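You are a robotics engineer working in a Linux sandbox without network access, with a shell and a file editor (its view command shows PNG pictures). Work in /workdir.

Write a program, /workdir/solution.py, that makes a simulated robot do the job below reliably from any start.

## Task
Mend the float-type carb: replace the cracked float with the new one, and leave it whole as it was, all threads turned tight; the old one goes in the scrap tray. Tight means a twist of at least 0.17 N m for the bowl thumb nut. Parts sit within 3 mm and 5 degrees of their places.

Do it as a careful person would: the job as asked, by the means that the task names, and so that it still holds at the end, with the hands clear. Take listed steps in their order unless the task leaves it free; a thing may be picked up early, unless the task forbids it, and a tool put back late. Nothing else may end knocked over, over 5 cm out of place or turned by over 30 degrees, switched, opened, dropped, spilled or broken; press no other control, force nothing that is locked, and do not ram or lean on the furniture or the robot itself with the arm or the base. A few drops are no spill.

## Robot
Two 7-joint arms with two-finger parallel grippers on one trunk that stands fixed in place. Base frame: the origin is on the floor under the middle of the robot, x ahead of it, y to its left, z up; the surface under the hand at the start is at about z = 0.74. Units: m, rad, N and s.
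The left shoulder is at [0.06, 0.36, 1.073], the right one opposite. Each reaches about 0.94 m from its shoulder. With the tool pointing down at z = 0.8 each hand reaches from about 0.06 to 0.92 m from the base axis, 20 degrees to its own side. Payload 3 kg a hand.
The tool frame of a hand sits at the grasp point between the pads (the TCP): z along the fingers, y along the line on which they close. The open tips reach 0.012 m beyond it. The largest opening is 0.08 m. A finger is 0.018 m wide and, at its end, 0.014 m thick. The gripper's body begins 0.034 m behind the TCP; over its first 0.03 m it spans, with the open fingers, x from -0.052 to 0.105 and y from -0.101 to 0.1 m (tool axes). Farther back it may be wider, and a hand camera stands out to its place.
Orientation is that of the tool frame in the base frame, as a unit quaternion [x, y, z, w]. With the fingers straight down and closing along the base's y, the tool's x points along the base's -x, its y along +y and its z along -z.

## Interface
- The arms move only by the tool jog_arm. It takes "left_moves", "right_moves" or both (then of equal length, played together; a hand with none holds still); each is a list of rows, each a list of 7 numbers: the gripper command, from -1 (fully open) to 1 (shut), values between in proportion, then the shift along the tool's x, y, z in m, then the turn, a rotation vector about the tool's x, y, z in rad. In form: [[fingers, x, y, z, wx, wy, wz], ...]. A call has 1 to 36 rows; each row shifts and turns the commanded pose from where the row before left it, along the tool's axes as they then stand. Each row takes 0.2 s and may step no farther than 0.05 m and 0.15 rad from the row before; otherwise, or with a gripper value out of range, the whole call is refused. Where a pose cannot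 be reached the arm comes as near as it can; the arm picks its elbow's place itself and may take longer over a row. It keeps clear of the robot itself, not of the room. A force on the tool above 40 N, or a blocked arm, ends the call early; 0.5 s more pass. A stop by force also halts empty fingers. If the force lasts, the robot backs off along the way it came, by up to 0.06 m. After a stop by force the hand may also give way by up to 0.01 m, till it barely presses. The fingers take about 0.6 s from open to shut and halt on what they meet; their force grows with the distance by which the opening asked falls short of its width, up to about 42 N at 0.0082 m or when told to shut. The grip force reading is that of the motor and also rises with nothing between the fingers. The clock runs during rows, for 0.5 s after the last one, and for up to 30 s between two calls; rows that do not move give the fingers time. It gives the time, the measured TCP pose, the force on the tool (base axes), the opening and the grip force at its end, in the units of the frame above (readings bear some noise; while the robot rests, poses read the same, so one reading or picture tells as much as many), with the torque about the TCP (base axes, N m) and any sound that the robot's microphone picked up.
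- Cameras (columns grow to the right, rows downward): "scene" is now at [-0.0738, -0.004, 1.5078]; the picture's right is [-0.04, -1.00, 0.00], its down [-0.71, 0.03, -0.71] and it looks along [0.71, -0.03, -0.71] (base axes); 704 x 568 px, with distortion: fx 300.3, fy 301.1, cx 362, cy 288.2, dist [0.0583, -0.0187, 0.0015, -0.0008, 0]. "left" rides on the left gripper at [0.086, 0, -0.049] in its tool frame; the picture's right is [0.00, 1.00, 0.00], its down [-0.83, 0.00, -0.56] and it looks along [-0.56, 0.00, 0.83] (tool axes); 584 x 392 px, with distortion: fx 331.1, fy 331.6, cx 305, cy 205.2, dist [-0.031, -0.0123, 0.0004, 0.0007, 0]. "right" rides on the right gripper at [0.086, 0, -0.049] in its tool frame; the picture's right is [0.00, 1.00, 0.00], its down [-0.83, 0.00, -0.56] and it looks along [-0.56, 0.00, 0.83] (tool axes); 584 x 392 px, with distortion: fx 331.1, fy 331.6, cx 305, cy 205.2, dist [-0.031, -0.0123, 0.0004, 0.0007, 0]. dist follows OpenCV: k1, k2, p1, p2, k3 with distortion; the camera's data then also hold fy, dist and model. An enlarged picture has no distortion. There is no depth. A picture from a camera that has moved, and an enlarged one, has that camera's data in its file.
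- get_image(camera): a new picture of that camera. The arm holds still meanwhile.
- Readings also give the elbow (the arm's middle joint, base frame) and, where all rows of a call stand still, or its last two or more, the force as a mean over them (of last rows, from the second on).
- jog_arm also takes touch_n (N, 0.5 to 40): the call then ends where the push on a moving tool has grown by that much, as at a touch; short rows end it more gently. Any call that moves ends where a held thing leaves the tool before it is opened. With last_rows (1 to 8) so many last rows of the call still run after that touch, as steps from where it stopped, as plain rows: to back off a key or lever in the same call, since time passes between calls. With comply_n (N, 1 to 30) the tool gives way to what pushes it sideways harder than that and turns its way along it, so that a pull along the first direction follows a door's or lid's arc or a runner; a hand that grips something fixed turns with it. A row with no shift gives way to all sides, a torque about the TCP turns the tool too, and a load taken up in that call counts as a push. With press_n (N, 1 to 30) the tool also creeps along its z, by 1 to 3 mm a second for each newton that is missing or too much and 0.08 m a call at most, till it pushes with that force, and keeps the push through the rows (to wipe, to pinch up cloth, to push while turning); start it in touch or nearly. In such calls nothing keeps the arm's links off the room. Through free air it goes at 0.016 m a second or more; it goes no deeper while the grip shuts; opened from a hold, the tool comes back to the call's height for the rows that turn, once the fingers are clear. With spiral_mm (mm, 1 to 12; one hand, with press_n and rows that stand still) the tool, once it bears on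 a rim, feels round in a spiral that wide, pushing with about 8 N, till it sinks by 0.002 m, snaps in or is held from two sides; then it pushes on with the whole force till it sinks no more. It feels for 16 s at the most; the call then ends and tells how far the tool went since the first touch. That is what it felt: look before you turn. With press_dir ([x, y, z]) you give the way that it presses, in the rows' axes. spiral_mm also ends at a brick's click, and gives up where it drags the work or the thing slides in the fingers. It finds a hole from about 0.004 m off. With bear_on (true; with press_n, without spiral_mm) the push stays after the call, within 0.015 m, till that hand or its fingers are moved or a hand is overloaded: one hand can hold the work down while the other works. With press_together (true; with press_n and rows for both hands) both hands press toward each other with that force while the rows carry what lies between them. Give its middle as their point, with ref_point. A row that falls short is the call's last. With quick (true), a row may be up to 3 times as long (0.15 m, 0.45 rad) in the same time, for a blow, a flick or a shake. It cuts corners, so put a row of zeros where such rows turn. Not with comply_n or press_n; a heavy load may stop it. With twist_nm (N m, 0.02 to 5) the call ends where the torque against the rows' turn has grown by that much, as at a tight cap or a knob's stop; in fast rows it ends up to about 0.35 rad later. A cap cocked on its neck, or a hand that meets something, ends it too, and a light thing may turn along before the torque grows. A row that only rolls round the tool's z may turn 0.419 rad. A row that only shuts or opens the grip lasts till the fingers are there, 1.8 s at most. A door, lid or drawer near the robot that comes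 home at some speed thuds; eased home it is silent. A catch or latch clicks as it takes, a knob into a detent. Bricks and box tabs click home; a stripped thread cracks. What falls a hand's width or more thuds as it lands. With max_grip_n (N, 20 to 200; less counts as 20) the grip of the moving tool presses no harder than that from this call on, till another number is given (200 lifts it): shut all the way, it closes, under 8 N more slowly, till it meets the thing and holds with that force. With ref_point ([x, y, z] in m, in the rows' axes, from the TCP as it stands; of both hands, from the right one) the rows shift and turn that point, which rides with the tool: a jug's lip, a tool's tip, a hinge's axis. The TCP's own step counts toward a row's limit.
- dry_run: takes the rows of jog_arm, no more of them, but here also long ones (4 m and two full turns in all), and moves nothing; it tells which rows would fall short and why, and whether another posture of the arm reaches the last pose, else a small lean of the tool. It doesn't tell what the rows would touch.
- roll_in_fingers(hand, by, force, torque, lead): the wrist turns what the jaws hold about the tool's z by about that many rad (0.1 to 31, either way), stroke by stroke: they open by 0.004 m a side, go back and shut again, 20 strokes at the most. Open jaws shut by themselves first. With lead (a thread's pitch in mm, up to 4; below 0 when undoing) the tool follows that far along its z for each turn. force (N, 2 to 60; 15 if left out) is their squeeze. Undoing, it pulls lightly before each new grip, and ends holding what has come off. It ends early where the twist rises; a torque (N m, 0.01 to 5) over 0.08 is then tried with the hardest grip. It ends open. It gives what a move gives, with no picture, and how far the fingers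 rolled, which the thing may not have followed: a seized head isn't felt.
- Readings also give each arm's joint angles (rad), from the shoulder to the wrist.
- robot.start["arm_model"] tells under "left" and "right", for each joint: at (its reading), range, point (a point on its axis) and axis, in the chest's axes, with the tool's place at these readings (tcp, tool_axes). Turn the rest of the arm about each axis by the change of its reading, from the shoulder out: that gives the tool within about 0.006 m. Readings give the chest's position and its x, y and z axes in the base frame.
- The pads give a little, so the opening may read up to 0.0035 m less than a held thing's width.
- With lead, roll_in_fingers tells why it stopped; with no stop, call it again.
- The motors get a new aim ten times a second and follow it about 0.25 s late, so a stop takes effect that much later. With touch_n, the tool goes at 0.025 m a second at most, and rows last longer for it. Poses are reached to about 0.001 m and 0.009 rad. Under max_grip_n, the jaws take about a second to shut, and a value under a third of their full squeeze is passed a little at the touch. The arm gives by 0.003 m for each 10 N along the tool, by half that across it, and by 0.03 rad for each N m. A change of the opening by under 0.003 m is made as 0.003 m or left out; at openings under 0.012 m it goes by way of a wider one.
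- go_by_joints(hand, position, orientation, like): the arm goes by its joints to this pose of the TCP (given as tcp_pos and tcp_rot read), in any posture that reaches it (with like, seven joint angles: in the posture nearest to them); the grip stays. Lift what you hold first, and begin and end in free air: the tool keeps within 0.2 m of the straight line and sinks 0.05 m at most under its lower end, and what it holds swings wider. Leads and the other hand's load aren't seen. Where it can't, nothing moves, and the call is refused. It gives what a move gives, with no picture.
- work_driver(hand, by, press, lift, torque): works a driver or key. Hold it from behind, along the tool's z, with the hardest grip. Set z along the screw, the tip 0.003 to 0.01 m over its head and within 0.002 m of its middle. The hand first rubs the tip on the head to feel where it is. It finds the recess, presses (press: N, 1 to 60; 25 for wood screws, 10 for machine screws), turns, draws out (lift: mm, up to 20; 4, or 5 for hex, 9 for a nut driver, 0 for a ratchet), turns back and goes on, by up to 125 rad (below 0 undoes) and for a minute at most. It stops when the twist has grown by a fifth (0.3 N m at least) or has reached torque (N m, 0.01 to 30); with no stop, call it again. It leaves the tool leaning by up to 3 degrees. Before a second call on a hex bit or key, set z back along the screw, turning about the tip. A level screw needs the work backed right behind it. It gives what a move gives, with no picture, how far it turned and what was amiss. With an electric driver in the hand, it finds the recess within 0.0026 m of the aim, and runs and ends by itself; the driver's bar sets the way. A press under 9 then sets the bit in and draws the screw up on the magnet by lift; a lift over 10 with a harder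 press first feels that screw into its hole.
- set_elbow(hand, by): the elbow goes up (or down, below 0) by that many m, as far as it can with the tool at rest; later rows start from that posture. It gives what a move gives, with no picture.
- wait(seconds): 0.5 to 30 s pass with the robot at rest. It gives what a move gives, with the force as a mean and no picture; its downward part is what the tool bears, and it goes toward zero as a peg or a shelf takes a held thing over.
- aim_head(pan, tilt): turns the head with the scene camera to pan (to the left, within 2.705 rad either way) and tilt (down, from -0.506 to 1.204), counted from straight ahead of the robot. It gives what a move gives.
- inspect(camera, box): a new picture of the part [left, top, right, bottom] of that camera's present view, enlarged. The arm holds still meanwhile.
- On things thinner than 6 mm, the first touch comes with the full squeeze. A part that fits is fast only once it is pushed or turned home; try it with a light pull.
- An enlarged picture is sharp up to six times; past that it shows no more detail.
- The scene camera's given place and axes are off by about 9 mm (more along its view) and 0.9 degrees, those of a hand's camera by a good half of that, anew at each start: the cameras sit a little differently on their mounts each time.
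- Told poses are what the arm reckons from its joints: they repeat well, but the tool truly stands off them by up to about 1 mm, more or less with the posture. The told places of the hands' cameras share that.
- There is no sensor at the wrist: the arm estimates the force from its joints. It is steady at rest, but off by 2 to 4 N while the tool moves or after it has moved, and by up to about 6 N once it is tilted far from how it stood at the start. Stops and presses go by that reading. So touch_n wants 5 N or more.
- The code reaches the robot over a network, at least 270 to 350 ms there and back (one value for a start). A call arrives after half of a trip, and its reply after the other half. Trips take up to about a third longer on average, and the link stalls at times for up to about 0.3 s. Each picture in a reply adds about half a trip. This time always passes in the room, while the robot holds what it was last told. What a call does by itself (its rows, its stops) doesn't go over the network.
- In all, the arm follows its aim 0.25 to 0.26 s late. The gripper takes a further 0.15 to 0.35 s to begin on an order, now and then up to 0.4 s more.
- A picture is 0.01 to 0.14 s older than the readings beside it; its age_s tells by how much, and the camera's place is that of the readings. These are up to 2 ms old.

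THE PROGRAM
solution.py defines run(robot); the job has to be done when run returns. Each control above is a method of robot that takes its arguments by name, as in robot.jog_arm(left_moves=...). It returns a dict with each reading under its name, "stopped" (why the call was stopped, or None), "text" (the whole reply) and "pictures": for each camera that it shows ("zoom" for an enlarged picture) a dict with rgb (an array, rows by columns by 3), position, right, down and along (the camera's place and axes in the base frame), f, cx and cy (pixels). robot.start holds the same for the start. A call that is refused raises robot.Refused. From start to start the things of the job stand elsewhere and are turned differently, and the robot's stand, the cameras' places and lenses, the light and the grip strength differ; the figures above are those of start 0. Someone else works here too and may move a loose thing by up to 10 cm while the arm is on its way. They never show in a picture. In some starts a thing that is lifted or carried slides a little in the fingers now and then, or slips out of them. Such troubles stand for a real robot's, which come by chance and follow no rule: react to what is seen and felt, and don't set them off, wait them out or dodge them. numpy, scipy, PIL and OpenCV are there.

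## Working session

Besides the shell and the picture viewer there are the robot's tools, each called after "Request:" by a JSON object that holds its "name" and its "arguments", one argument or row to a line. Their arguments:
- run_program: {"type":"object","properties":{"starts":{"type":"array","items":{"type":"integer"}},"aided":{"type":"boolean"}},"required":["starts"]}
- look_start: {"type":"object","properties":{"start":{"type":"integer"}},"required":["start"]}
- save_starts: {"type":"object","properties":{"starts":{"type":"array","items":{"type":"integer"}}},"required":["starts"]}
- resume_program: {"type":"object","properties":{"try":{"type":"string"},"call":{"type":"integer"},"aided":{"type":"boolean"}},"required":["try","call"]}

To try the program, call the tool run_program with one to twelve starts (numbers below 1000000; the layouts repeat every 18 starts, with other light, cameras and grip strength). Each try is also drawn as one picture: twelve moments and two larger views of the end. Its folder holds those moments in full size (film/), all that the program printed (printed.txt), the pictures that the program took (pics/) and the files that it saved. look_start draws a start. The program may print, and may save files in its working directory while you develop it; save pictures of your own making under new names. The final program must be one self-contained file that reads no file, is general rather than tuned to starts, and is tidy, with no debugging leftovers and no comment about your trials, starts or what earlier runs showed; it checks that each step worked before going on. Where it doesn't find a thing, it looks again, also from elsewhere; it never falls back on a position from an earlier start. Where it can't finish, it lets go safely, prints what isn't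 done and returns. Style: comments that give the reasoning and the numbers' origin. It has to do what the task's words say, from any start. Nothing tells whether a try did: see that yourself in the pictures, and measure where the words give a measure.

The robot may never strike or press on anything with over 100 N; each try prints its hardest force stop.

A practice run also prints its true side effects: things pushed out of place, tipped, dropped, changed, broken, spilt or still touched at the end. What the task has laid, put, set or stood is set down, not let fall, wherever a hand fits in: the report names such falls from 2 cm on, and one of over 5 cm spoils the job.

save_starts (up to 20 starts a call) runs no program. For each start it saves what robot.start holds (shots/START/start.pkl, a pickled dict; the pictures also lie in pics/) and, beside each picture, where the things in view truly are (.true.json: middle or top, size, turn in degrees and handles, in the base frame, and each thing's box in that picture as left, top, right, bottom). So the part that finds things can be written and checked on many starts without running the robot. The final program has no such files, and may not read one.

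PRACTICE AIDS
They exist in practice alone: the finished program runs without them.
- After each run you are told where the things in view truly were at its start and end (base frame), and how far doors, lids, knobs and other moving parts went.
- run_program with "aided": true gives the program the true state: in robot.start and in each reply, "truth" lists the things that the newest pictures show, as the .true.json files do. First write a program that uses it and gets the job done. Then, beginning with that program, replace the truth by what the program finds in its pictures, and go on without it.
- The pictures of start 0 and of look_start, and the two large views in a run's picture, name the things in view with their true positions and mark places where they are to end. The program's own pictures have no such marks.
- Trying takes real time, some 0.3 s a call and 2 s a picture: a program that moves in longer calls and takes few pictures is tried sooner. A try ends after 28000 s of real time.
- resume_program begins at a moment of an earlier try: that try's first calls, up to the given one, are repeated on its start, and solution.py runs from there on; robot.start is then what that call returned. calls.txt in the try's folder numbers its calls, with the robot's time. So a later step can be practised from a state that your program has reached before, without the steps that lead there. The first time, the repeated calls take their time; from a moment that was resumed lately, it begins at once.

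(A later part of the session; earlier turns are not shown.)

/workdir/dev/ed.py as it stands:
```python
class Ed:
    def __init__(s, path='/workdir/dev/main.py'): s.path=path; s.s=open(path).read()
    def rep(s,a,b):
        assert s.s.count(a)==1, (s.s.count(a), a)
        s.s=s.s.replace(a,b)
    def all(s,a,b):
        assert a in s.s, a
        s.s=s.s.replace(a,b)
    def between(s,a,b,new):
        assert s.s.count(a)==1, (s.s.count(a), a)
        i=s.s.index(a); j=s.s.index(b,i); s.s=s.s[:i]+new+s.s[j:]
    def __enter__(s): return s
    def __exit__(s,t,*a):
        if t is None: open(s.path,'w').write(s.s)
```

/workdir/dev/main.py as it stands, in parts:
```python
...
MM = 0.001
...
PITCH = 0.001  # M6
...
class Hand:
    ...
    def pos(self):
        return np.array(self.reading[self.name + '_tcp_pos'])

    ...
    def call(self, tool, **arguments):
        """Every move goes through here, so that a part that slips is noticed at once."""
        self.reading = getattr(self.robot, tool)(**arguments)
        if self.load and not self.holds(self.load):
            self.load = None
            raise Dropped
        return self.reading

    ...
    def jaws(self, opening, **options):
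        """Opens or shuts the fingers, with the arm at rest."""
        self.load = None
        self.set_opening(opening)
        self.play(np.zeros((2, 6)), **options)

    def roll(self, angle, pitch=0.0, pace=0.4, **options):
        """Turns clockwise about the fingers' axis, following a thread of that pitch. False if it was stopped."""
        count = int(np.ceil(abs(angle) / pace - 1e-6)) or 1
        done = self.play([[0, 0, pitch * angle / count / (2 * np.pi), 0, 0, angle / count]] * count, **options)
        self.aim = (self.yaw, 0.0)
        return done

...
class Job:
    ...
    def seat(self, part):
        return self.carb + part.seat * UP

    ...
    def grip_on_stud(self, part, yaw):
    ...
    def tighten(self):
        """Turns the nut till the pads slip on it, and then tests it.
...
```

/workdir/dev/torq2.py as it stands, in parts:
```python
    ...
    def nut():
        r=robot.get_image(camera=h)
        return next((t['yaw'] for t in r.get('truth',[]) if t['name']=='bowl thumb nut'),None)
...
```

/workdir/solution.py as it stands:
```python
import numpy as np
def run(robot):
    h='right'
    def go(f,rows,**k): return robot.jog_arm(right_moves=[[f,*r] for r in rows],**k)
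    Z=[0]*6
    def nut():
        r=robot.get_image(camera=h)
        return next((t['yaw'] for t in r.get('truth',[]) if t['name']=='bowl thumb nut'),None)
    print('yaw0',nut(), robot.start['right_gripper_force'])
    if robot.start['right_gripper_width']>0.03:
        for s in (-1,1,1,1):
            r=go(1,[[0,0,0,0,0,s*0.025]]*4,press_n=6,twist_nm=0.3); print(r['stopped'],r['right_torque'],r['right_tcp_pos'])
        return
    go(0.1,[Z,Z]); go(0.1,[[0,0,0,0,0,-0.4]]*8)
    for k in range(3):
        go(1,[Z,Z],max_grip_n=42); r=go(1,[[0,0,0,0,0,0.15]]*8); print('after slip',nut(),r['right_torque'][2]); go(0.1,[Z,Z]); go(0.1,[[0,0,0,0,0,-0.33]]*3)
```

```bash
cd /workdir; sed -n 1228,1669p dev/main.py
```

```text
    # ------------------------------------------------ taking parts

    def mounting_yaw(self, heading):
        """The worker's yaw that turns a part, held at that heading from the tool's yaw, toward the key; or None."""
        return self.worker.within_turn(self.key_direction - heading)

    def fit_to_mount(self, hand, part, yaw, tilt):
        """Whether a grasp can take the part straight to its seat. A finger must not sit on the float's notch."""
        heading = part.heading - yaw
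        return hand is self.worker and part.upright and tilt == 0 and (
            part is not self.new or abs(np.sin(heading)) < 0.75 and self.mounting_yaw(heading) is not None)

    def reaches_tray(self, hand):
        return hand.reaches(self.tray[0] + (TRAY_FLOOR + self.old.grip) * UP)

    def tries_at(self, part):
        """The hands, yaws and tilts that have failed to take the part from where it still lies."""
        return [pose for place, *pose in self.tried if apart(place, part.pos) < 0.005]

    def repeats(self, part, hand, yaw, tilt):
        return sum(h is hand and t == tilt and abs(wrap(y - yaw)) < 0.3 for h, y, t in self.tries_at(part))

    def choose_grasp(self, part, to_carb):
        """The best hand, yaw and tilt to take a part with, or None if it is hemmed in.

        Costs rank what matters: room for the hand (5) before one more turning over (3), a pose that has failed (2), a
        second grasp on the way (0.5), and a change of hands (0.2).
        """
        points, options = self.obstacles(part.base, part), []
        # A tipped part is taken across its axis, so the yaws are lined up with that.
        yaws = np.radians(np.arange(-230, 221, 10) + np.degrees(np.arctan2(part.axis[1], part.axis[0])) % 10)
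        for hand, tilt, yaw in product(self.hands, (0.0, 0.35, -0.35, 0.7, *TILTS), yaws):
            pos, rot = grasp_point(part, yaw, tilt), orientation(yaw, tilt)
            axis = rot.inv().apply(part.axis)
            if not hand.yaws[0] <= yaw <= hand.yaws[1] or abs(axis[1]) > 0.2 or not hand.reaches(pos, rot):
                continue
            room = clearance(points, pos, rot, part.opening)
            if room < -0.001:
                continue
            cost = np.interp(room, [0, 0.004, 0.02], [5, 0.8, 0]) + 0.02 * abs(yaw) + 3 * abs(axis[1])
            cost += (2 if part.upright else 0.3) * abs(tilt) + 3 * best_release(part, axis)[0]
            cost += 2 * self.repeats(part, hand, yaw, tilt) + 0.2 * (hand is not self.hand)
            if to_carb:
                cost += 0.5 * (not self.fit_to_mount(hand, part, yaw, tilt))
            elif part is self.old:
                cost += 0.5 * (not self.reaches_tray(hand))
            options.append((cost, hand, pos, yaw, tilt))
        for _, hand, pos, yaw, tilt in sorted(options, key=lambda option: option[0]):
            if tilt == 0 or hand.can_go(pos, yaw, tilt):
                return hand, yaw, tilt
        return None

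    def rake(self, part):
        """Draws a part 0.03 out of a tight spot, under the shut fingertips: the pads grip it better than the bench."""
        hand, points, top = self.hand, self.obstacles(part.base, part), part.top
        low = points[points[:, 2] < top[2] + 0.01]
        shares = np.linspace(0, 1, 4)[:, None]
        options = []
        for way in circle(0.03, 12):
            free = [apart(low, top + shift).min(initial=0.06) - part.radius for shift in shares[1:] * way]
            if min(free) < -0.002 or not hand.reaches(top + way):
                continue
            # Both fingers may bear on the part, or only one: its end is 0.014 thick.
            for yaw, tilt, aside in product(np.arange(*hand.yaws, 0.2), (0.0, 0.4, *TILTS), (0, -0.012, 0.012)):
                rot = orientation(yaw, tilt)
                pos = top - rot.apply([-0.009 * np.sign(tilt), aside, TIP])
                if not hand.reaches(pos, rot) or clearance(points, pos, rot, 0) <= 0:
                    continue
                room = min(clearance(points, pos + shift, rot, 0) for shift in shares * way)
                merit = min(room, 0.006) + 0.1 * (free[-1] - abs(aside)) - 0.002 * abs(tilt)
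                if room > 0:
                    options.append((merit - 0.01 * self.repeats(part, hand, yaw, tilt), way, pos, yaw, tilt))
        for _, way, pos, yaw, tilt in sorted(options, key=lambda option: -option[0]):
            if hand.can_go(pos, yaw, tilt):
                self.tried.append((part.pos, hand, yaw, tilt))
                hand.set_opening(0)
                self.travel(at(pos, self.table + TRAVEL), yaw, tilt)
                if hand.feel_to(pos + 0.004 * UP) and hand.touch_down(0.012):
                    hand.play(hand.route(hand.pos + way, yaw, tilt, 0.004), press_n=4,
                              press_dir=hand.rot.inv().apply(-UP).tolist())
                    part.disturbed = True
                hand.rise(self.table + TRAVEL)
                hand.set_opening(0.06)
                return

    def close_on(self, part):
        """Shuts the fingers with their full 42 N, and notes how the part sits in them; False if they missed it."""
        hand = self.hand
        hand.jaws(0, max_grip_n=42)
        if not hand.holds(part):
            hand.jaws(part.opening)
            part.disturbed = True
            return False
        # The jaws centre the part along the closing line and square it to them.
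        middle, axis = orientation(*hand.aim).inv().apply([part.middle - hand.pos, part.axis]) * [1, 0, 1]
        self.hold = Hold(middle, axis / np.linalg.norm(axis), part.heading - hand.yaw)
        hand.load = part
        return True

    def take(self, part, to_carb):
        """One try at picking a part up from where it lies."""
        if part is self.new and part.upright:
            self.travel(self.over(part.pos))
            self.measure(part)
        grasp = self.choose_grasp(part, to_carb)
        if grasp is None or len(self.tries_at(part)) % 4 == 3:  # after three failed grasps, it is shifted
            self.tried.append((part.pos, None, 0.0, 0.0))
            if part.base[2] < self.table + 0.012:
                self.rake(part)
            return False
        hand, yaw, tilt = grasp
        self.use(hand)
        if not hand.calibrated:
            self.look_from(at(part.pos, self.table + 0.24))
            if not self.calibrate(part):
                return False
        hand.set_opening(part.opening)
        self.travel(at(grasp_point(part, yaw, tilt), self.table + TRAVEL), yaw, tilt)

        # Someone may move the part while the arm is on its way, so it is looked at from above and again from 12 mm.
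        # If it was found anew where such a look had missed it, it is only hidden from here, and is taken unseen.
        hidden = any(apart(place, part.pos) < 0.003 for place in self.missed)
        if not hidden and not self.measure(part):
            self.missed.append(part.pos)
            return False
        self.tried.append((part.pos, hand, yaw, tilt))
        pos = grasp_point(part, yaw, tilt)
        if not hand.feel_to(at(pos, part.top[2] + finger_depth(tilt) + 0.012)):
            return False
        if not hidden:
            _, sighting = self.look_closely(part)
            if sighting is None or apart(sighting.pos, part.pos) > 0.002:
                self.missed.append(self.tried.pop()[0])
                return False
        if not hand.feel_to(pos + 0.003 * UP):
            return False
        if part is self.washer:
            # It is only 4 mm thick, so the fingertips feel for the floor and shut 1 mm over it.
            touched = hand.touch_down(0.006)
            hand.settle((hand.pos if touched else pos) + MM * UP)
        else:
            hand.go(pos)
        return self.close_on(part)

    def grip_on_stud(self, part, yaw):
        hand = self.use(self.worker)
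        pos = at(self.carb, part.pos[2] + part.grip)
        hand.set_opening(part.opening)
        self.travel(at(pos, self.table + TRAVEL), yaw)
        if not hand.feel_to(pos + 0.002 * UP):
            return False
        hand.go(pos)
        return self.close_on(part)

    def take_off(self, part):
        """One try at lifting a part off the stud. One that binds is let go before it slides, as it does at 20 N."""
        hand = self.worker
        if not self.grip_on_stud(part, hand.yaws[0] if part is self.nut else 0.0):
            return False
        if part is self.nut and not self.unscrew():
            return False
        clear = self.carb + (OVER_STUD + part.grip) * UP
        if not hand.go(clear, touch_n=15):
            hand.jaws(part.opening)
            return False
        hand.go(clear + IN_FRONT)
        return True

    # ------------------------------------------------ leaving parts

    def release_point(self, part, place, yaw, tilt):
        """Where the TCP is when the held part touches a level place."""
        middle, axis = orientation(yaw, tilt).apply([self.hold.middle, self.hold.axis])
        return place + part.depth(axis) * UP - middle

    def set_down(self, part, place, yaw, tilt=0.0):
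        """Lowers the held part onto a level place and lets go only once it bears there."""
        hand, pos = self.hand, self.release_point(part, place, yaw, tilt)
        self.travel(at(pos, self.table + TRAVEL), yaw, tilt)
        hand.feel_to(pos + 0.008 * UP)
        # A part can slide down by no more than the 18 mm that the fingers overlap it; a higher touch is another thing.
        if not hand.touch_down(0.016) or hand.pos[2] - pos[2] > 0.018:
            return False
        part.disturbed = not part.upright or abs(hand.pos[2] - pos[2]) > 0.003
        part.pos, part.axis, part.heading = place, UP, hand.yaw + self.hold.heading
        hand.jaws(part.width + 0.008)
        return True

    def park(self, part):
        """Sets the held part down, as upright as it can, on bare bench in front of the carb."""
        hand = self.hand
        users = [hand, self.worker if part is not self.old else self.hands[0]]
        quarters, tilt = best_release(part, self.hold.axis)
        tilts = {tilt, *(TILTS if quarters else [0.0])}  # there has to be room for the next grasp as well

        def roomy(place, yaw):
            return all(clearance(points, self.release_point(part, place, yaw, t), orientation(yaw, t), part.opening)
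                       > 0.015 for t in tilts)

        # At 0.13 from the stud the gripper's body, 0.1 to either side, is clear of the carb at any yaw.
        for x, y in ((-0.13, 0), (-0.22, 0.1), (-0.22, -0.1), (-0.13, 0), (-0.28, 0)):
            wanted = self.carb + [x, y, 0]
            self.travel(at(wanted, self.table + TRAVEL) + [-0.02, 0, 0])
            cells = grid(wanted, 0.2, 0.002)
            room = bare_room(hand.look(), cells, self.table, 0.002)
            # An open finger takes up 0.022 beside the part. A place where taking it has just failed is not used again.
            places = at(cells[::4, ::4][room[::4, ::4] > part.radius + 0.022], self.table)
            places = [place for place in places[np.argsort(apart(places, wanted))]
                      if apart(place, wanted) < 0.16 and all(user.reaches(place + part.grip * UP) for user in users)
                      and all(apart(place, before) > 0.04 for before, *_ in self.tried[-2:])]
            points = self.obstacles(wanted, part)
            for yaw in hand.side * np.array([0.0, -0.8, 0.8, -1.6, -2.4, -3.1]):
                place = next((place for place in places if roomy(place, yaw)), None)
                if place is not None and all(hand.can_go(self.release_point(part, place, yaw, t), yaw, t)
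                                             for t in tilts if t):
                    if self.set_down(part, place, yaw, tilt):
                        return
                    break
        raise Stuck(f'no free place was found for the {part.name}')

    def scrap(self, part):
        """Sets the held part down in the middle of the tray, at the yaw that leaves the fingers the most room."""
        hand = self.hand
        for _ in range(3):
            self.find_tray()
            if not self.reaches_tray(hand):
                break
            place = self.tray[0] + TRAY_FLOOR * UP
            points = self.obstacles(place, part)
            yaw = max(np.arange(*hand.yaws, 0.1), key=lambda y: min(
                clearance(points, place + part.grip * UP, orientation(y), part.width + 0.008), 0.012) - 0.001 * abs(y))
            if self.set_down(part, place, yaw):
                return
        self.park(part)

    def put_on(self, part):
        """Lowers the held part over the stud to its seat. If it will not go, it is parked to be gripped afresh."""
        hand = self.hand
        # The nut needs the wrist's whole turn ahead of it; the other parts go back turned as they were.
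        yaw = hand.yaws[1] if part is self.nut else self.mounting_yaw(self.hold.heading) or 0.0
        origin = self.release_point(part, self.carb, yaw, 0.0)

        def height():
            """That of the part's foot over the bench."""
            return hand.pos[2] - origin[2]

        self.travel(origin + OVER_STUD * UP + IN_FRONT, yaw)
        hand.go(origin + OVER_STUD * UP)
        hand.feel_to(origin + (STUD_TIP + 0.005) * UP)
        hand.settle(origin + (STUD_TIP + 0.005) * UP)
        # The nut sinks only 1.5 mm onto its thread. The others sink 11 mm or more past whatever they could catch on.
        goal, slack = (THREAD_START, 0.001) if part is self.nut else (part.seat, 0.005)
        for _ in range(3):
            hand.touch_down(height() - goal + 0.004, TOUCH)
            if height() < goal + slack:
                break
            if part is self.new and height() < KEY_TOP + 0.004:
                self.feel_for_key(origin[2] + KEY_TOP - 0.006)
            else:
                hand.play(np.zeros((2, 6)), press_n=TOUCH, spiral_mm=2.5)
        if height() > goal + 0.005 or part is self.nut and not self.screw_on():
            hand.go(at(hand.pos, origin[2] + OVER_STUD), touch_n=15)
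            self.park(part)
        else:
            part.pos = self.seat(part)
            hand.jaws(part.width + 0.01)

    def feel_for_key(self, sunk):
        """Turns the float to and fro under a light push, ever wider, till the hand has sunk to that height."""
        hand, start = self.hand, self.hand.yaw
        for tenths in (*range(1, 4), *range(4, -8, -1), *range(-8, 9)):
            if hand.pos[2] < sunk:
                break
            hand.roll(hand.yaw - start - tenths / 10, pace=0.025, press_n=6)

    def key_error(self):
        return wrap(self.new.heading - self.key_direction)

    def trim(self):
        """Turns the seated float to the middle of its play on the key, which is no more than 0.12 rad each way."""
        if self.grip_on_stud(self.new, 0.0):
            self.hand.roll(np.clip(self.key_error(), -0.12, 0.12), pace=0.02)
            self.hand.jaws(self.new.width + 0.01)

    # ------------------------------------------------ the thread

    def comes_away(self):
        """Pulls at the held nut; True if it follows. The arm gives 3 mm for 10 N, so 4 mm are a light pull."""
        hand = self.hand
        before = hand.pos[2]
        hand.play([[0, 0, -0.002, 0, 0, 0]] * 2)
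        free = hand.pos[2] - before > 0.0015
        if not free:
            hand.play([[0, 0, 0.004, 0, 0, 0]])
        return free

    def grip_anew(self, yaw, z):
        """Lets go of the nut, turns back to a yaw and grips it again."""
        hand = self.hand
        hand.jaws(self.nut.width + 0.011)
        hand.roll(hand.yaw - yaw)
        hand.go(at(self.carb, z))
        hand.jaws(0)
        return hand.holds(self.nut)

    def unscrew(self):
        """Undoes the held nut, whose 6.5 turns of thread take 9 strokes; True once it is off and in the fingers.

        Over the last 4 mm each stroke ends with a pull, so that a nut that is already free is not let go.
        """
        hand, nut = self.hand, self.nut
        low, high = hand.yaws
        for stroke in range(12):
            if stroke and not self.grip_anew(low, nut.pos[2] + nut.grip):
                break
            before = hand.yaw
            hand.roll(before - high, PITCH)
            nut.pos = nut.pos + PITCH * (hand.yaw - before) / (2 * np.pi) * UP
            if nut.pos[2] > self.table + STUD_TIP - 0.004 and self.comes_away() and hand.holds(nut):
                hand.load = nut
                return True
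        hand.jaws(nut.width + 0.011)
        return False

    def screw_on(self):
        """Starts the held nut on its thread and runs it down; False if the thread would not catch."""
        hand, nut = self.hand, self.nut
        low, high = hand.yaws
        for _ in range(3):
            hand.roll(hand.yaw - low, PITCH, press_n=5)
            if not self.comes_away():
                break
            hand.roll(hand.yaw - high)
            hand.touch_down(0.008, TOUCH)
        else:
            return False
        # The torque reading wanders by 0.2 N m, so a stop counts only where the strokes add up to the seat's depth.
        height = self.table + THREAD_START - 0.5 * PITCH
        for _ in range(14):
            self.grip_anew(high, max(height, self.seat(nut)[2]) + nut.grip)
            before = hand.yaw
            ran = hand.roll(before - low, PITCH, twist_nm=0.25)
            height -= PITCH * (before - hand.yaw) / (2 * np.pi)
            if not ran and height < self.seat(nut)[2] + 0.0015:
                break
        return True

    def tighten(self):
        """Turns the nut till the pads slip on it, and then tests it.

        At 42 N on the nut's 12 mm radius they slip at 0.3 to 0.4 N m, which is safely over the 0.17 asked for and
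        spares the thread. The nut counts as tight only if a twist of 0.22 N m then comes up with hardly any turning.
        """
        hand = self.worker
        if self.grip_on_stud(self.nut, np.mean(hand.yaws) + 1.2):
            hand.load = None
            hand.roll(1.2, pace=0.15)
            reply = hand.call('roll_in_fingers', hand=hand.name, by=3.0, force=42, torque=0.22, lead=PITCH / MM)
            self.tight = bool(reply['stopped']) and abs(reply['fingers rolled']) < 0.6
            hand.jaws(self.nut.width + 0.011)

    # ------------------------------------------------ the steps

    def move(self, part, goal):
        """One try at taking a part and bringing it to its goal, or at least to a better place and pose."""
        if not (self.take_off(part) if self.on_carb(part) else self.take(part, goal == 'carb')):
            return
        hand = self.hand
        if goal == 'tray' and part.upright and hand.aim[1] == 0 and self.reaches_tray(hand):
            self.scrap(part)
        elif goal == 'carb' and not self.on_carb(part) and self.fit_to_mount(hand, part, *hand.aim):
            self.put_on(part)
        else:
            self.park(part)

    def arrived(self, part, goal):
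        if goal == 'tray' and not self.on_carb(part):
            self.find_tray()  # it is loose too, and may have been moved since it was last seen
        return {'carb': self.seated(part), 'tray': self.in_tray(part.middle), 'bench': self.on_bench(part)}[goal]

    def bring(self, part, goal):
        """Brings a part to the 'bench', the 'tray' or the 'carb', and returns only when it has been seen there."""
        self.tried, self.missed = [], []
        # Righting a part and handing it over take up to five tries; the rest is for slips and misses.
        for attempt in range(20):
            if attempt % 5 == 4:
                self.surveys = []  # they may be out of date, or hold a false point that bars the best grasp
            if attempt or not self.on_carb(part):
                self.find(part)
            try:
                if not self.arrived(part, goal):
                    self.move(part, goal)
                elif goal == 'carb' and part is self.new and abs(self.key_error()) > np.radians(2.5):
                    self.trim()  # to half of the 5 degrees that the task allows
                elif goal == 'carb' and part is self.nut and not self.tight:
                    self.tighten()
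                else:
                    return
            except Dropped:
                print(f'The {part.name} slipped out of the fingers.')
                part.pos, part.axis, part.disturbed = at(self.hand.pos, self.table), UP, True
                self.hand.set_opening(0.06)
        raise Stuck(f'the {part.name} could not be brought to the {goal}')

    def withdraw(self):
        """Lays down what is still held and takes the hand clear."""
        hand = self.hand
        if hand is None:
            return
        if hand.load:
            with suppress(Stuck, Dropped, self.robot.Refused):
                self.park(hand.load)
        if hand.load:
            # With no bare place in sight, the part is still lowered by touch, so that it does not fall.
            hand.load = None
            hand.rise(self.table + TRAVEL)
            hand.feel_to(at(self.carb, hand.pos[2]) + [-0.15, 0, 0])
            hand.touch_down(hand.pos[2] - self.table)
        hand.jaws(max(hand.width + 0.008, 0.03))
        self.rest(hand)


def run(robot):
    job = Job(robot)
    steps = [('take the thumb nut off', job.nut, 'bench'),
             ('take the washer off', job.washer, 'bench'),
             ('take the bowl off', job.bowl, 'bench'),
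             ('lay the cracked float in the scrap tray', job.old, 'tray'),
             ('fit the new float', job.new, 'carb'),
             ('put the bowl back', job.bowl, 'carb'),
             ('put the washer back', job.washer, 'carb'),
             ('screw the thumb nut on tight', job.nut, 'carb')]
    try:
        job.learn_place()
        while steps:
            job.bring(*steps[0][1:])
            del steps[0]
        print('The new float is in, the thumb nut is tight and the cracked float lies in the scrap tray.')
    except Exception as trouble:  # whatever ends the work, a held part still has to be laid down
        print(f'Stopped: {trouble!r}. Not done:', '; '.join(words for words, _, _ in steps))
    job.withdraw()
```

```bash
cd /workdir/dev; cp main.py main_046.py; python - <<'EOF'
from ed import Ed
with Ed() as e:
    e.rep('''            if hand.pos[2] < sunk:
                break
            hand.roll(hand.yaw - start - tenths / 10, pace=0.025, press_n=6)
''','''            # A rising twist means that the notch is on the key already, and must not be forced against it.
            if hand.pos[2] < sunk or not hand.roll(hand.yaw - start - tenths / 10, pace=0.025, press_n=6, twist_nm=0.3):
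                break
''')
    e.between('''    def tighten(self):''','''    # ------------------------------------------------ the steps''','''    def tighten(self):
        """Turns the nut till the pads slip on it, and then tests it.

        At 42 N on the nut's 12 mm radius they slip at 0.3 to 0.4 N m, which is safely over the 0.17 asked for and
        spares the thread. The nut counts as tight only if a twist of 0.22 N m then comes up with hardly any turning.
        It is all done twice, as the first turn may be used up in bringing the nut to its seat.
        """
        hand = self.worker
        for _ in range(2):
            if not self.grip_on_stud(self.nut, np.mean(hand.yaws) + 1.2):
                return
            hand.load = None
            hand.roll(1.2, pace=0.15)
            reply = hand.call('roll_in_fingers', hand=hand.name, by=3.0, force=42, torque=0.22, lead=PITCH / MM)
            hand.jaws(self.nut.width + 0.011)
            if not reply['stopped'] or abs(reply['fingers rolled']) > 0.6:
                return
        self.tight = True

''')
EOF
awk 'length>120' main.py; diff main_046.py main.py; sed -n 672,1227p main.py
```

```text
1500c1500,1501
<             if hand.pos[2] < sunk:
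---
>             # A rising twist means that the notch is on the key already, and must not be forced against it.
>             if hand.pos[2] < sunk or not hand.roll(hand.yaw - start - tenths / 10, pace=0.025, press_n=6, twist_nm=0.3):
1502d1502
<             hand.roll(hand.yaw - start - tenths / 10, pace=0.025, press_n=6)
1580a1581
>         It is all done twice, as the first turn may be used up in bringing the nut to its seat.
1583c1584,1586
<         if self.grip_on_stud(self.nut, np.mean(hand.yaws) + 1.2):
---
>         for _ in range(2):
>             if not self.grip_on_stud(self.nut, np.mean(hand.yaws) + 1.2):
>                 return
1587d1589
<             self.tight = bool(reply['stopped']) and abs(reply['fingers rolled']) < 0.6
1588a1591,1593
>             if not reply['stopped'] or abs(reply['fingers rolled']) > 0.6:
>                 return
>         self.tight = True


class Hand:
    """One arm with its gripper and camera."""

    def __init__(self, robot, name):
        self.robot, self.name = robot, name
        self.side = 1 if name == 'left' else -1
        self.reading = start = robot.start
        self.shoulder = np.add(start['chest position'], start['arm_model'][name]['point'][0])
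        # The last joint turns through 5.7 rad; 4.8 of that are free wherever the arm points at the bench.
        self.yaws = sorted((1.0 * self.side, -3.8 * self.side))
        self.aim = (self.yaw, 0.0)  # the yaw and tilt last asked for
        self.fingers, self.load = -1.0, None
        self.mount, self.calibrated, self.wood = np.zeros(6), False, None
        self.asides = cycle((0.0, 0.45, -0.45))  # each new try at calibrating looks from other sides, out of the glare
        # The camera's data at the start, from which its place follows at any pose of the tool.
        self.lens = dict(start['pictures'][name])
        self.lens['position'] = self.lens['position'] - self.pos
        self.lens_rot = self.rot

    @property
    def pos(self):
        return np.array(self.reading[self.name + '_tcp_pos'])

    @property
    def rot(self):
        return Rot.from_quat(self.reading[self.name + '_tcp_rot'])

    @property
    def yaw(self):
        x, y, _ = self.rot.apply([0, 1, 0])
        return self.unwrapped(np.arctan2(-x, y))

    @property
    def width(self):
        return self.reading[self.name + '_gripper_width']

    @property
    def joints(self):
        return self.reading[self.name + '_joint angles']

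    def unwrapped(self, yaw):
        """The same direction, counted from the middle of the wrist's turn."""
        return np.mean(self.yaws) + wrap(yaw - np.mean(self.yaws))

    def within_turn(self, yaw):
        """The same direction as a yaw that the wrist can take near the middle of the bench, or None."""
        yaw = self.unwrapped(yaw)
        return yaw if self.yaws[0] - 0.3 <= yaw <= self.yaws[1] + 0.3 else None

    def reaches(self, pos, rot=DOWN):
        """By the arm's model: the wrist's centre is 0.207 behind the TCP and 0.088 aside, 0.72 from the shoulder."""
        axis = rot.apply(UP)
        wrist = pos - 0.207 * axis - self.shoulder
        along = wrist @ axis
        return np.hypot(along, np.linalg.norm(wrist - along * axis) - 0.088) < 0.712

    def nearest(self, pos):
        """The point, drawn in toward the shoulder till it is in reach."""
        pos = np.array(pos)
        while not self.reaches(pos) and apart(pos, self.shoulder) > 0.5:
            pos[:2] += 0.005 * (self.shoulder - pos)[:2] / apart(pos, self.shoulder)
        return pos

    def holds(self, part):
        """The parts differ in width by over 4 mm, and the reading of a held one varies by under 1 mm."""
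        return abs(self.width - part.width) < 0.002

    def call(self, tool, **arguments):
        """Every move goes through here, so that a part that slips is noticed at once."""
        self.reading = getattr(self.robot, tool)(**arguments)
        if self.load and not self.holds(self.load):
            self.load = None
            raise Dropped
        return self.reading

    def moves(self, rows):
        return {self.name + '_moves': [[self.fingers, *map(float, row)] for row in rows]}

    def play(self, rows, **options):
        """Plays rows of shift and turn, 36 to a call; False if they were stopped."""
        return not any(self.call('jog_arm', **self.moves(rows[first:first + 36]), **options)['stopped']
                       for first in range(0, len(rows), 36))

    def route(self, pos, yaw, tilt, pace=0.04, turn=0.145):
        """The rows that lead straight to a pose, each within the limits of 0.05 m and 0.15 rad."""
        swing = yaw - self.yaw
        upright = about_z(-self.yaw) * self.rot
        lean = (upright.inv() * orientation(0.0, tilt)).as_rotvec()
        way = pos - self.pos
        # Poses are reached to 1 mm and 0.009 rad; to chase less than that would only jiggle the held part.
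        way[abs(way) < 0.5 * MM] = 0
        lean[abs(lean) < 0.007] = 0
        swing *= abs(swing) > 0.007
        count = int(max(np.linalg.norm(way) / pace, (abs(swing) + np.linalg.norm(lean)) / turn)) + 1
        share = np.linspace(0, 1, count + 1)
        rots = about_z(self.yaw + share * swing) * upright * Rot.from_rotvec(np.outer(share, lean))
        back = rots[:-1].inv()
        return np.c_[back.apply(way / count), (back * rots[1:]).as_rotvec()]

    def can_go(self, pos, yaw, tilt):
        return 'fall short' not in self.robot.dry_run(**self.moves(self.route(pos, yaw, tilt, 0.08, 0.3)))['text']

    def go(self, pos, yaw=None, tilt=0.0, pace=0.04, **options):
        """Goes straight to a pose; with no yaw it keeps the last aim. False if it was stopped."""
        if yaw is not None:
            self.aim = (yaw, tilt)
        return self.play(self.route(pos, *self.aim, pace), **options)

    def feel_to(self, pos):
        """Goes there unless something is in the way. One stop may be noise in the force, but two are a thing."""
        for _ in range(2):
            if self.go(pos, touch_n=TOUCH) or np.linalg.norm(self.pos - pos) < MM:
                return True
        return False

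    def touch_down(self, depth, force=6):
        """Sinks till it touches. At 6 mm a second, the arm's lag of 0.25 s adds only 5 N to the push."""
        return not self.go(self.pos - depth * UP, pace=1.2 * MM, touch_n=force)

    def settle(self, pos):
        """Gets to within 0.3 mm of a point. The arm ignores steps under 1 mm, so it goes by way of a point 3 mm off."""
        back = self.rot.inv()
        for _ in range(6):
            error = pos - self.pos
            off = abs(error) > 0.3 * MM
            if not off.any():
                break
            self.play(np.c_[back.apply([3 * MM * off, (0.7 * error - 3 * MM) * off]), np.zeros((2, 3))])

    def rise(self, z):
        if self.pos[2] < z - 0.003:
            self.go(at(self.pos, z))

    def unwind(self):
        """Takes up the same pose in a posture like the one that the arm began with."""
        self.call('go_by_joints', hand=self.name, position=self.pos.tolist(), orientation=self.rot.as_quat().tolist(),
                  like=self.robot.start[self.name + '_joint angles'])

    def set_opening(self, opening):
        """The fingers take up this opening, of 0.08 at most, during the next move."""
        self.fingers = float(np.clip(1 - opening / 0.04, -1, 1))

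    def jaws(self, opening, **options):
        """Opens or shuts the fingers, with the arm at rest."""
        self.load = None
        self.set_opening(opening)
        self.play(np.zeros((2, 6)), **options)

    def roll(self, angle, pitch=0.0, pace=0.4, **options):
        """Turns clockwise about the fingers' axis, following a thread of that pitch. False if it was stopped."""
        count = int(np.ceil(abs(angle) / pace - 1e-6)) or 1
        done = self.play([[0, 0, pitch * angle / count / (2 * np.pi), 0, 0, angle / count]] * count, **options)
        self.aim = (self.yaw, 0.0)
        return done

    def look(self, point=None, half=None):
        """The camera's whole picture, or an enlarged one that reaches that far round a point."""
        if point is None:
            picture = self.robot.get_image(camera=self.name)['pictures'][self.name]
        else:
            turn = self.rot * self.lens_rot.inv()
            lens = {**self.lens, **{key: turn.apply(self.lens[key]) for key in ('position', 'right', 'down', 'along')}}
            lens['position'] = lens['position'] + self.pos
            whole = View(lens, self.rot, self.mount)
            size = np.array(whole.image.shape[1::-1])
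            # Of the picture's 392 rows, 100 to 260 are taken: an enlargement of 4 to 1.5 times.
            reach = np.clip(half * whole.scale(point), 50, 130) * np.array([size[0] / size[1], 1])
            middle = np.clip(whole.project(point), reach, size - reach)
            box = [int(v) for v in (*(middle - reach), *(middle + reach))]
            picture = self.robot.inspect(camera=self.name, box=box)['pictures']['zoom']
        return View(picture, self.rot, self.mount, self.wood)


# ---------------------------------------------------------------- the job

@dataclass
class Hold:
    """How a part sits in the fingers: its middle and axis in the tool's frame, and its heading from the tool's yaw."""
    middle: np.ndarray
    axis: np.ndarray
    heading: float


# The poses for calibrating: half turns of yaw, and where the part's top lies in the tool's frame. Turning round the
# part shows the camera's sideways error; looking from far, near and aside tells its shift from its turn.
CALIBRATION = ((0, 0, 0, 0.1), (0.5, 0, 0, 0.1), (1, 0, 0, 0.13), (1, 0.05, 0.05, 0.035), (1, 0.05, -0.05, 0.035),
               (1, 0, 0, 0.024), (0.5, 0, 0, 0.024), (0, 0, 0, 0.024))


class Job:
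    """What is known of the bench, and the work on it. One hand moves at a time, while the other rests aside."""

    def __init__(self, robot):
        self.robot = robot
        self.hands = [Hand(robot, 'right'), Hand(robot, 'left')]
        self.parts = self.nut, self.washer, self.bowl, self.old, self.new = make_parts()
        self.table = 0.74  # the description's figure, till the true height has been felt
        self.hand = None  # the hand in use
        self.worker = None  # the hand that works at the carb; the other one only hands over what this one cannot reach
        self.carb = self.facing = None  # the bench under the stud, and the direction of the carb's front
        self.tray = None  # middle and turn
        self.hold = None
        self.surveys = []  # places, each with the points that stand up round it
        self.tried = []  # the tries at the present part: its place, the hand, the yaw and the tilt
        self.missed = []  # the places at which a close look did not show it
        self.tight = False

    # ------------------------------------------------ getting about

    def travel(self, pos, yaw=0.0, tilt=0.0):
        """Goes up, across and down to a pose."""
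        hand, level = self.hand, self.table + TRAVEL
        # Tilted moves wind the shoulder round; it is unwound before it gets near its limit of 2.86.
        if abs(hand.joints[0]) > 2.2:
            self.rest(hand)
            hand.unwind()
        hand.rise(level)
        if pos[2] < level - 0.003 and apart(hand.pos, pos) > 0.003:
            hand.go(at(pos, level), yaw, tilt)
        if not hand.go(pos, yaw, tilt):
            raise Stuck('the arm was blocked on its way')

    def rest(self, hand):
        """Takes a hand up and to its own side, out of the other's way and of the head's view."""
        hand.rise(self.table + TRAVEL + 0.1)
        hand.go(np.array([0.42, 0.46 * hand.side, self.table + 0.34]), 0.0)

    def use(self, hand):
        if hand is not self.hand:
            if self.hand:
                self.rest(self.hand)
            self.hand = hand
        return hand

    def over(self, place):
        """The nearest point to a place at travelling height that keeps off the taller things behind the carb."""
        offset = np.clip((place - self.carb)[:2], [-0.35, -0.36], [0.04, 0.36])
        return self.hand.nearest(at(self.carb[:2] + offset, self.table + TRAVEL))

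    def look_from(self, pos, yaw=0.0):
        hand = self.hand
        self.travel(hand.nearest(pos), hand.within_turn(yaw))
        view = hand.look()
        if hand.wood is None:
            view.learn_wood(at(pos, self.table))
            hand.wood = view.wood
        return view

    # ------------------------------------------------ where things are

    def seat(self, part):
        return self.carb + part.seat * UP

    def on_carb(self, part):
        """Whether the part is round the stud; the widest bore, a float's, is 7 mm in radius."""
        return part.pos is not None and apart(part.pos, self.carb) < 0.008

    def seated(self, part):
        return self.on_carb(part) and abs(part.pos[2] - self.seat(part)[2]) < 0.003  # the task's tolerance

    def from_tray(self, pos):
        """The distance from the tray's middle, measured square to its walls."""
        middle, turn = self.tray
        return abs(about_z(-turn).apply(pos - middle)[:2]).max()

    def in_tray(self, pos):
        return self.from_tray(pos) < TRAY_SIDE / 2 - 0.008

    def floor(self, pos):
        """The height of what a part stands on there: the bench, the carb's plate or the tray's floor."""
        x, y, _ = about_z(-self.facing).apply(pos - self.carb)
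        on_plate = PLATE[0] < x < PLATE[1] and abs(y) < PLATE[2]
        return self.table + (PLATE[3] if on_plate else TRAY_FLOOR if self.in_tray(pos) else 0)

    def loose_parts(self, without):
        return [part for part in self.parts if part is not without and part.pos is not None and not self.on_carb(part)]

    def on_bench(self, part):
        """Whether the part is down on the bench (or the 6 mm plate), and neither in the tray nor over another part."""
        return part.base[2] < self.table + 0.012 and not self.in_tray(part.middle) and all(
            apart(part.middle, other.middle) > max(part.radius, other.radius) for other in self.loose_parts(part))

    def ledges(self, part):
        """Where a part may come to rest above the floor: on the bowl, the float, the bare carb, or a loose part."""
        heights = (self.bowl.seat + 0.036, self.new.seat + self.new.height, self.bowl.seat + 0.002)
        return [self.carb + height * UP for height in heights] + [other.top for other in self.loose_parts(part)]

    # ------------------------------------------------ learning the place

    def learn_place(self):
        """Finds all that the job needs before anything is taken apart, and surveys where the parts will be laid."""
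        self.measure_carb()
        self.find_tray()
        self.find(self.new)
        self.obstacles(self.carb + [-0.14, 0, 0], None)

    def find_carb(self):
        """Finds the carb with the head, picks the worker and calibrates its camera on the thumb nut."""
        for hand in self.hands:
            self.rest(hand)
        front = np.array([0.62, 0.0, self.table])  # the middle of what the hands reach; tilt 0.85 looks at it
        for pan in (0.0, 0.4, -0.4):
            self.robot.aim_head(pan=pan, tilt=0.85)
            view = View(self.robot.inspect(camera='scene', box=[182, 150, 542, 440])['pictures']['zoom'])
            view.learn_wood(front)
            tray = find_tray(view, front, 0.45)
            for guess in find_carbs(view, front, 0.35):
                # A hand works at the stud to 0.785 from its shoulder. If both do, the one nearer the tray is taken.
                self.use(min(self.hands, key=lambda hand: max(apart(hand.shoulder, guess), 0.785)
                             + 0.001 * apart(hand.shoulder, tray[0] if tray else guess)))
                for near in find_carbs(self.look_from(guess + [-0.06, 0, 0.26]), guess, 0.08)[:1]:
                    self.nut.pos = near + self.nut.seat * UP
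                    sights = self.calibrate(self.nut)
                    if sights:
                        self.worker, self.tray = self.hand, tray
                        return sights
        raise Stuck('the carb was not found')

    def calibrate(self, part):
        """Finds the hand camera's true mount by looking at a part from all round; returns the sights, or None.

        As told, the camera is off by some 5 mm, while the bores have under 1 mm of play on the stud.
        """
        hand, sights = self.hand, []
        length = part.height * part.axis
        top = part.pos + length
        hand.set_opening(0.08)
        aside = next(hand.asides)
        for done, (half_turns, *offset) in enumerate(CALIBRATION):
            yaw = hand.side * (aside - np.pi * half_turns)
            pos = top - orientation(yaw).apply(offset)
            pos[2] = max(pos[2], self.table + 0.135)  # the fingertips stay 9 mm over the closed carb
            hand.go(hand.nearest(pos), yaw)
            # Till three sights have fixed it, the part may be off by several times the camera's error.
            view = hand.look(top, 0.045 if len(sights) < 3 else part.radius + 0.015)
            poses = [(top - length + z * MM * UP, part.axis) for z in range(-18, 19, 6)]
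            sighting = locate(view, part, poses, 0.035, UPRIGHT)
            if sighting:
                sights.append((view, view.local(sighting.pos + length)))
                hand.mount, top, worst = solve_mount(sights, top)
            elif done - len(sights) >= 2:
                break
        # Two sights may be lost to glare. One that is off by five expected errors was of something else.
        hand.calibrated = len(sights) >= len(CALIBRATION) - 2 and worst < 5
        if not hand.calibrated:
            hand.mount = np.zeros(6)
            return None
        part.pos = top - length
        return sights

    def measure_carb(self):
        """The pictures leave the height open by some mm, so the shut fingers feel for the top of the thumb nut."""
        sights, hand, nut = self.find_carb(), self.hand, self.nut
        hand.jaws(0)
        hand.go(nut.top + (TIP + 0.007) * UP)
        if not hand.touch_down(0.025):
            raise Stuck('the thumb nut was not felt where it was seen')
        hand.mount, top, _ = solve_mount(sights, at(nut.pos, hand.pos[2] - TIP))
        self.table = top[2] - nut.height - nut.seat
        self.carb = at(top, self.table)
        hand.set_opening(0.08)
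        self.facing = plate_direction(self.look_from(self.carb + [-0.02, 0, 0.24]), self.carb)
        for part in (nut, self.washer, self.bowl, self.old):
            part.pos, part.heading = self.seat(part), self.key_direction

    @property
    def key_direction(self):
        """The key stands at the carb's rear."""
        return self.facing + np.pi

    # ------------------------------------------------ looking for things

    def viewpoints(self, last):
        """Places and yaws to look from: near the last known place, then over the bench, also behind the carb.

        From 0.26 up the camera sees a patch about 0.5 wide, so these views overlap.
        """
        if last is not None:
            yield self.over(last), 0.0
            yield self.over(last) + [-0.12, 0, 0.1], 0.0
        for x, y, yaw in ((-0.1, 0, 0), (-0.06, 0.16, 0), (-0.06, -0.16, 0), (-0.03, 0, np.pi),
                          (-0.28, 0.15, 0), (-0.28, -0.15, 0), (-0.15, 0.36, 0), (-0.15, -0.36, 0)):
            yield self.carb + [x, y, 0.26], yaw

    def find_tray(self):
        """Finds the tray, and measures it again from straight above if it was first seen from aside."""
        for pos, yaw in self.viewpoints(self.tray[0] if self.tray else None):
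            for _ in range(2):
                tray = find_tray(self.look_from(pos + [-0.02, 0, 0.02], yaw), at(pos, self.table), 0.3)
                if tray is None:
                    break
                self.tray = tray
                pos, yaw = self.over(tray[0]), 0.0
                if apart(self.hand.pos, pos) < 0.05:
                    return
        raise Stuck('the scrap tray was not found')

    def find(self, part):
        """Looks for a part where it was last, and then everywhere, and notes its pose."""
        if not self.hand.calibrated:
            self.use(self.worker)
        on_stud = (self.spot_on_stud(part, aside) for aside in (0.0, 0.8, 1.6))
        on_floor = (self.spot(part, pos, yaw) for pos, yaw in self.viewpoints(part.pos))
        on_top = (self.spot_on_top(part, ledge) for ledge in self.ledges(part))
        near_stud = part.pos is not None and apart(part.pos, self.carb) < 0.03
        if not any(chain(on_stud, on_top, on_floor) if near_stud else
                   chain(islice(on_floor, 3), on_top, on_floor, on_stud)):
            raise Stuck(f'the {part.name} was not found')

    def spot_on_stud(self, part, aside):
        """Whether the part is on the stud, at any height. Seen from the rear, the tube does not hide the notch."""
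        hand = self.use(self.worker)
        self.travel(self.carb + TRAVEL * UP, hand.within_turn(self.facing + aside * hand.side))
        view = hand.look(self.seat(part) + part.height * UP, part.radius + 0.02)
        heights = np.arange(part.seat, max(part.guided, part.seat + 0.02) + 0.003, 0.002)
        # With only the height to choose, a chance fit is unlikely, and less of the outline is enough.
        sighting = best_of((fit(view, part, self.carb + z * UP, ON_STUD) for z in heights), 0.4)
        if sighting:
            part.pos, part.axis = sighting.pos, UP
            if part is self.new:
                part.heading = notch_direction(view, part, sighting.pos)
        return sighting is not None

    def spot(self, part, pos, yaw):
        """Whether the part is to be seen on the floor from a viewpoint."""
        view = self.look_from(pos, yaw)

        def unhidden(cells):
            """Leaves out the carb, and what the line of sight meets behind its bowl, 0.085 up."""
            share = (0.085 - part.height) / (view.eye[2] - self.table - part.height)
            return (apart(cells + share * (view.eye[:2] - cells), self.carb) > 0.02) & (apart(cells, self.carb) > 0.02)

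        def on_floor(guess):
            """Moves a guess along its line of sight, from the bench up to the plate or the tray's floor."""
            ray = view.eye - guess - part.height * UP
            return guess + ray * (self.floor(guess + ray * 0.005 / ray[2]) - self.table) / ray[2]

        middle = at(view.eye + view.axes[:, 2] * (self.table - view.eye[2]) / view.axes[2, 2], self.table)
        standing = best_of(fit(view, part, on_floor(guess), STANDING)
                           for guess in guesses(view, part, middle, 0.27, unhidden))
        # A part that still stands where it was left needs no closer look.
        as_left = part.pos is not None and part.upright and not part.disturbed
        if standing and as_left and apart(standing.pos, part.pos) < 0.006:
            part.pos = standing.pos
            return True
        places = [standing.pos] if standing else []
        places += [on_floor(place) for place in patches(view, part, middle, 0.27, unhidden)]
        return self.identify(part, places, max(part.radius, 0.012))

    def spot_on_top(self, part, ledge):
        self.use(self.worker)
        self.travel(self.over(ledge) + [-0.02, 0, 0.04])
        return self.identify(part, [ledge], 0.03)

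    def identify(self, part, places, radius):
        """Whether the part lies near one of these places, in any pose.

        Two looks from 0.07 apart have to agree: their lines of sight to 2 mm, and their axes to 16 degrees. That
        gives the height too, and rules out a look-alike, such as a printed picture of the part.
        """
        hand, yaw, firsts = self.hand, self.hand.aim[0], []
        for place in places:
            view = hand.look(place + part.waist * UP, part.radius + radius)
            sighting = locate(view, part, resting_poses(part, place), radius, LOOSE)
            if sighting:
                firsts.append((sighting, place, view.eye))
                if sighting.edges > 0.6:
                    break
        for first, place, eye in sorted(firsts, key=lambda found: -found[0].edges)[:2]:
            seen = first.pos + part.waist * first.axis
            for aside in np.copysign(0.07, (seen - eye)[1]) * np.array([1, -1]):
                self.travel(self.over(seen + [0, aside, 0]), yaw)
                view = hand.look(seen, part.radius + 0.015)
                second = locate(view, part, resting_poses(part, at(seen, place[2])), 0.012, LOOSE)
                if second is None or (first.edges + second.edges) / 2 < 0.56 or np.linalg.norm(view.eye - eye) < 0.04:
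                    continue
                middle, miss = crossing([eye, view.eye], [seen, second.pos + part.waist * second.axis])
                agreement = first.axis @ second.axis
                agreed = miss < 0.002 and (abs(agreement) if part.reversible else agreement) > np.cos(np.radians(16))
                if agreed and self.note_pose(part, middle, first.axis + np.sign(agreement) * second.axis):
                    return True
        return False

    def note_pose(self, part, middle, axis):
        """Notes a pose if a part can lie so: borne by something, and not inside the tray's wall.

        Two looks give the axis to about 0.08 rad and the height to 4 mm; less than that is taken as error. Right on
        top of another part the two outlines mingle, and the axis is four times less sure.
        """
        axis = axis / np.copysign(np.linalg.norm(axis), axis[2] if part.reversible else 1)
        stacked = any(apart(middle, other.middle) < other.radius for other in self.loose_parts(part))
        axis = UP if axis[2] > np.cos(0.35 if stacked else 0.08) else axis
        lowest = middle[2] - part.depth(axis)
        gap = lowest - self.floor(middle)
        borne = gap < 0.01 or any(apart(middle, ledge) < 0.04 for ledge in self.ledges(part))
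        if lowest < self.table - 0.004 or not borne or abs(self.from_tray(middle) - TRAY_SIDE / 2) < 0.007:
            return False
        part.axis, part.disturbed = axis, False
        part.pos = middle - part.waist * axis - (gap if abs(gap) < 0.004 else 0) * UP
        return True

    def look_closely(self, part):
        view = self.hand.look(part.pos + part.height * part.axis, part.radius + 0.015)
        return view, locate(view, part, [(part.pos, part.axis)], 0.012, STANDING)

    def measure(self, part):
        """Notes the part's exact place and turn; False if it is gone."""
        view, sighting = self.look_closely(part)
        if sighting:
            part.pos = sighting.pos
            if part is self.new:
                part.heading = notch_direction(view, part, part.pos)
        return sighting is not None

    # ------------------------------------------------ what is in the way

    def known_shapes(self, without):
        """Points on the carb, the tray and the parts, 4 mm apart."""
        lines = [rectangle(-0.034, 0.034, 0.029, z) for z in (0.02, 0.04, 0.056)]  # body, with flanges and levers
        lines += [[(x, -0.045, 0.045), (x, 0.036, 0.045)] for x in (-0.004, 0.004)]  # fuel inlet and side screw
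        lines += [[(0, 0, 0.06), (0, 0, STUD_TIP)], [(-0.02, 0, 0.06), (-0.02, 0, KEY_TOP)]]  # stud and key
        lines += [[(x, -PLATE[2], PLATE[3]), (x, PLATE[2], PLATE[3])] for x in np.linspace(*PLATE[:2], 12)]
        carb = [polyline(line, 0.004)[0] for line in lines] + [circle(0.029) + 0.06 * UP]  # the bowl's seat
        carb += [circle(0.005, 8) + [x, y, 0.012] for x, y in product((-0.031, 0.031), (-0.049, 0.049))]  # bolts
        half = TRAY_SIDE / 2
        walls = [polyline(rectangle(-half, half, half, z), 0.004)[0] for z in (TRAY_RIM / 2, TRAY_RIM)]
        shapes = [self.carb + about_z(self.facing).apply(np.concatenate(carb)),
                  self.tray[0] + about_z(self.tray[1]).apply(np.concatenate(walls))]
        shapes += [part.pos + frame_of(part.axis).apply(circle(part.radius) + z * UP) for part in self.parts
                   if part is not without and part.pos is not None for z in np.linspace(0, part.height, 3)]
        return np.concatenate(shapes)

    def survey(self, around):
        """Points on the things near a place that are no part of the job, from two pictures 0.04 apart."""
        side = self.hand.side
        pos = self.hand.nearest(at(around, self.table + 0.24) + [-0.04, -0.02 * side, 0])
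        first, second = [self.look_from(pos + [0, 0.04 * side * i, 0]) for i in (0, 1)][::side]
        cloud = stereo(first, second, self.table)
        # The job's own things are cut out, as their shapes are known better and the parts will move. So is all on the
        # line of sight to a part, because a mirror image in it seems to lie at another depth.
        parts = [part for part in self.parts if part.pos is not None]
        for middle, radius in [(p.pos, p.radius + 0.012) for p in parts] + [(self.carb, 0.06), (self.tray[0], 0.08)]:
            cloud = cloud[apart(cloud, middle) > radius]
        for part in parts:
            share = (first.eye[2] - part.middle[2]) / (first.eye[2] - cloud[:, 2:])
            cloud = cloud[apart(first.eye + share * (cloud - first.eye), part.middle) > part.radius]
        self.surveys.append((around, cloud))
        return cloud

    def obstacles(self, around, without):
        """Points on all that rises above a place and stands near it. A survey serves for 0.1 round its middle."""
        cloud = next((cloud for place, cloud in self.surveys if apart(place, around) < 0.1), None)
        points = np.concatenate([self.survey(around) if cloud is None else cloud, self.known_shapes(without)])
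        return points[points[:, 2] > around[2] + 0.002]
```

```bash
cd /workdir; cp dev/main.py solution.py; cp dev/main.py dev/main_047.py; python -c "import ast;ast.parse(open('solution.py').read())"; python -m pyflakes solution.py 2>&1 | head; grep -n "open(\|truth\|debug" solution.py; md5sum solution.py
```

```text
python3.13: No module named pyflakes
354b9a0ef53158e2512e770eb0dcdbb6  solution.py
```

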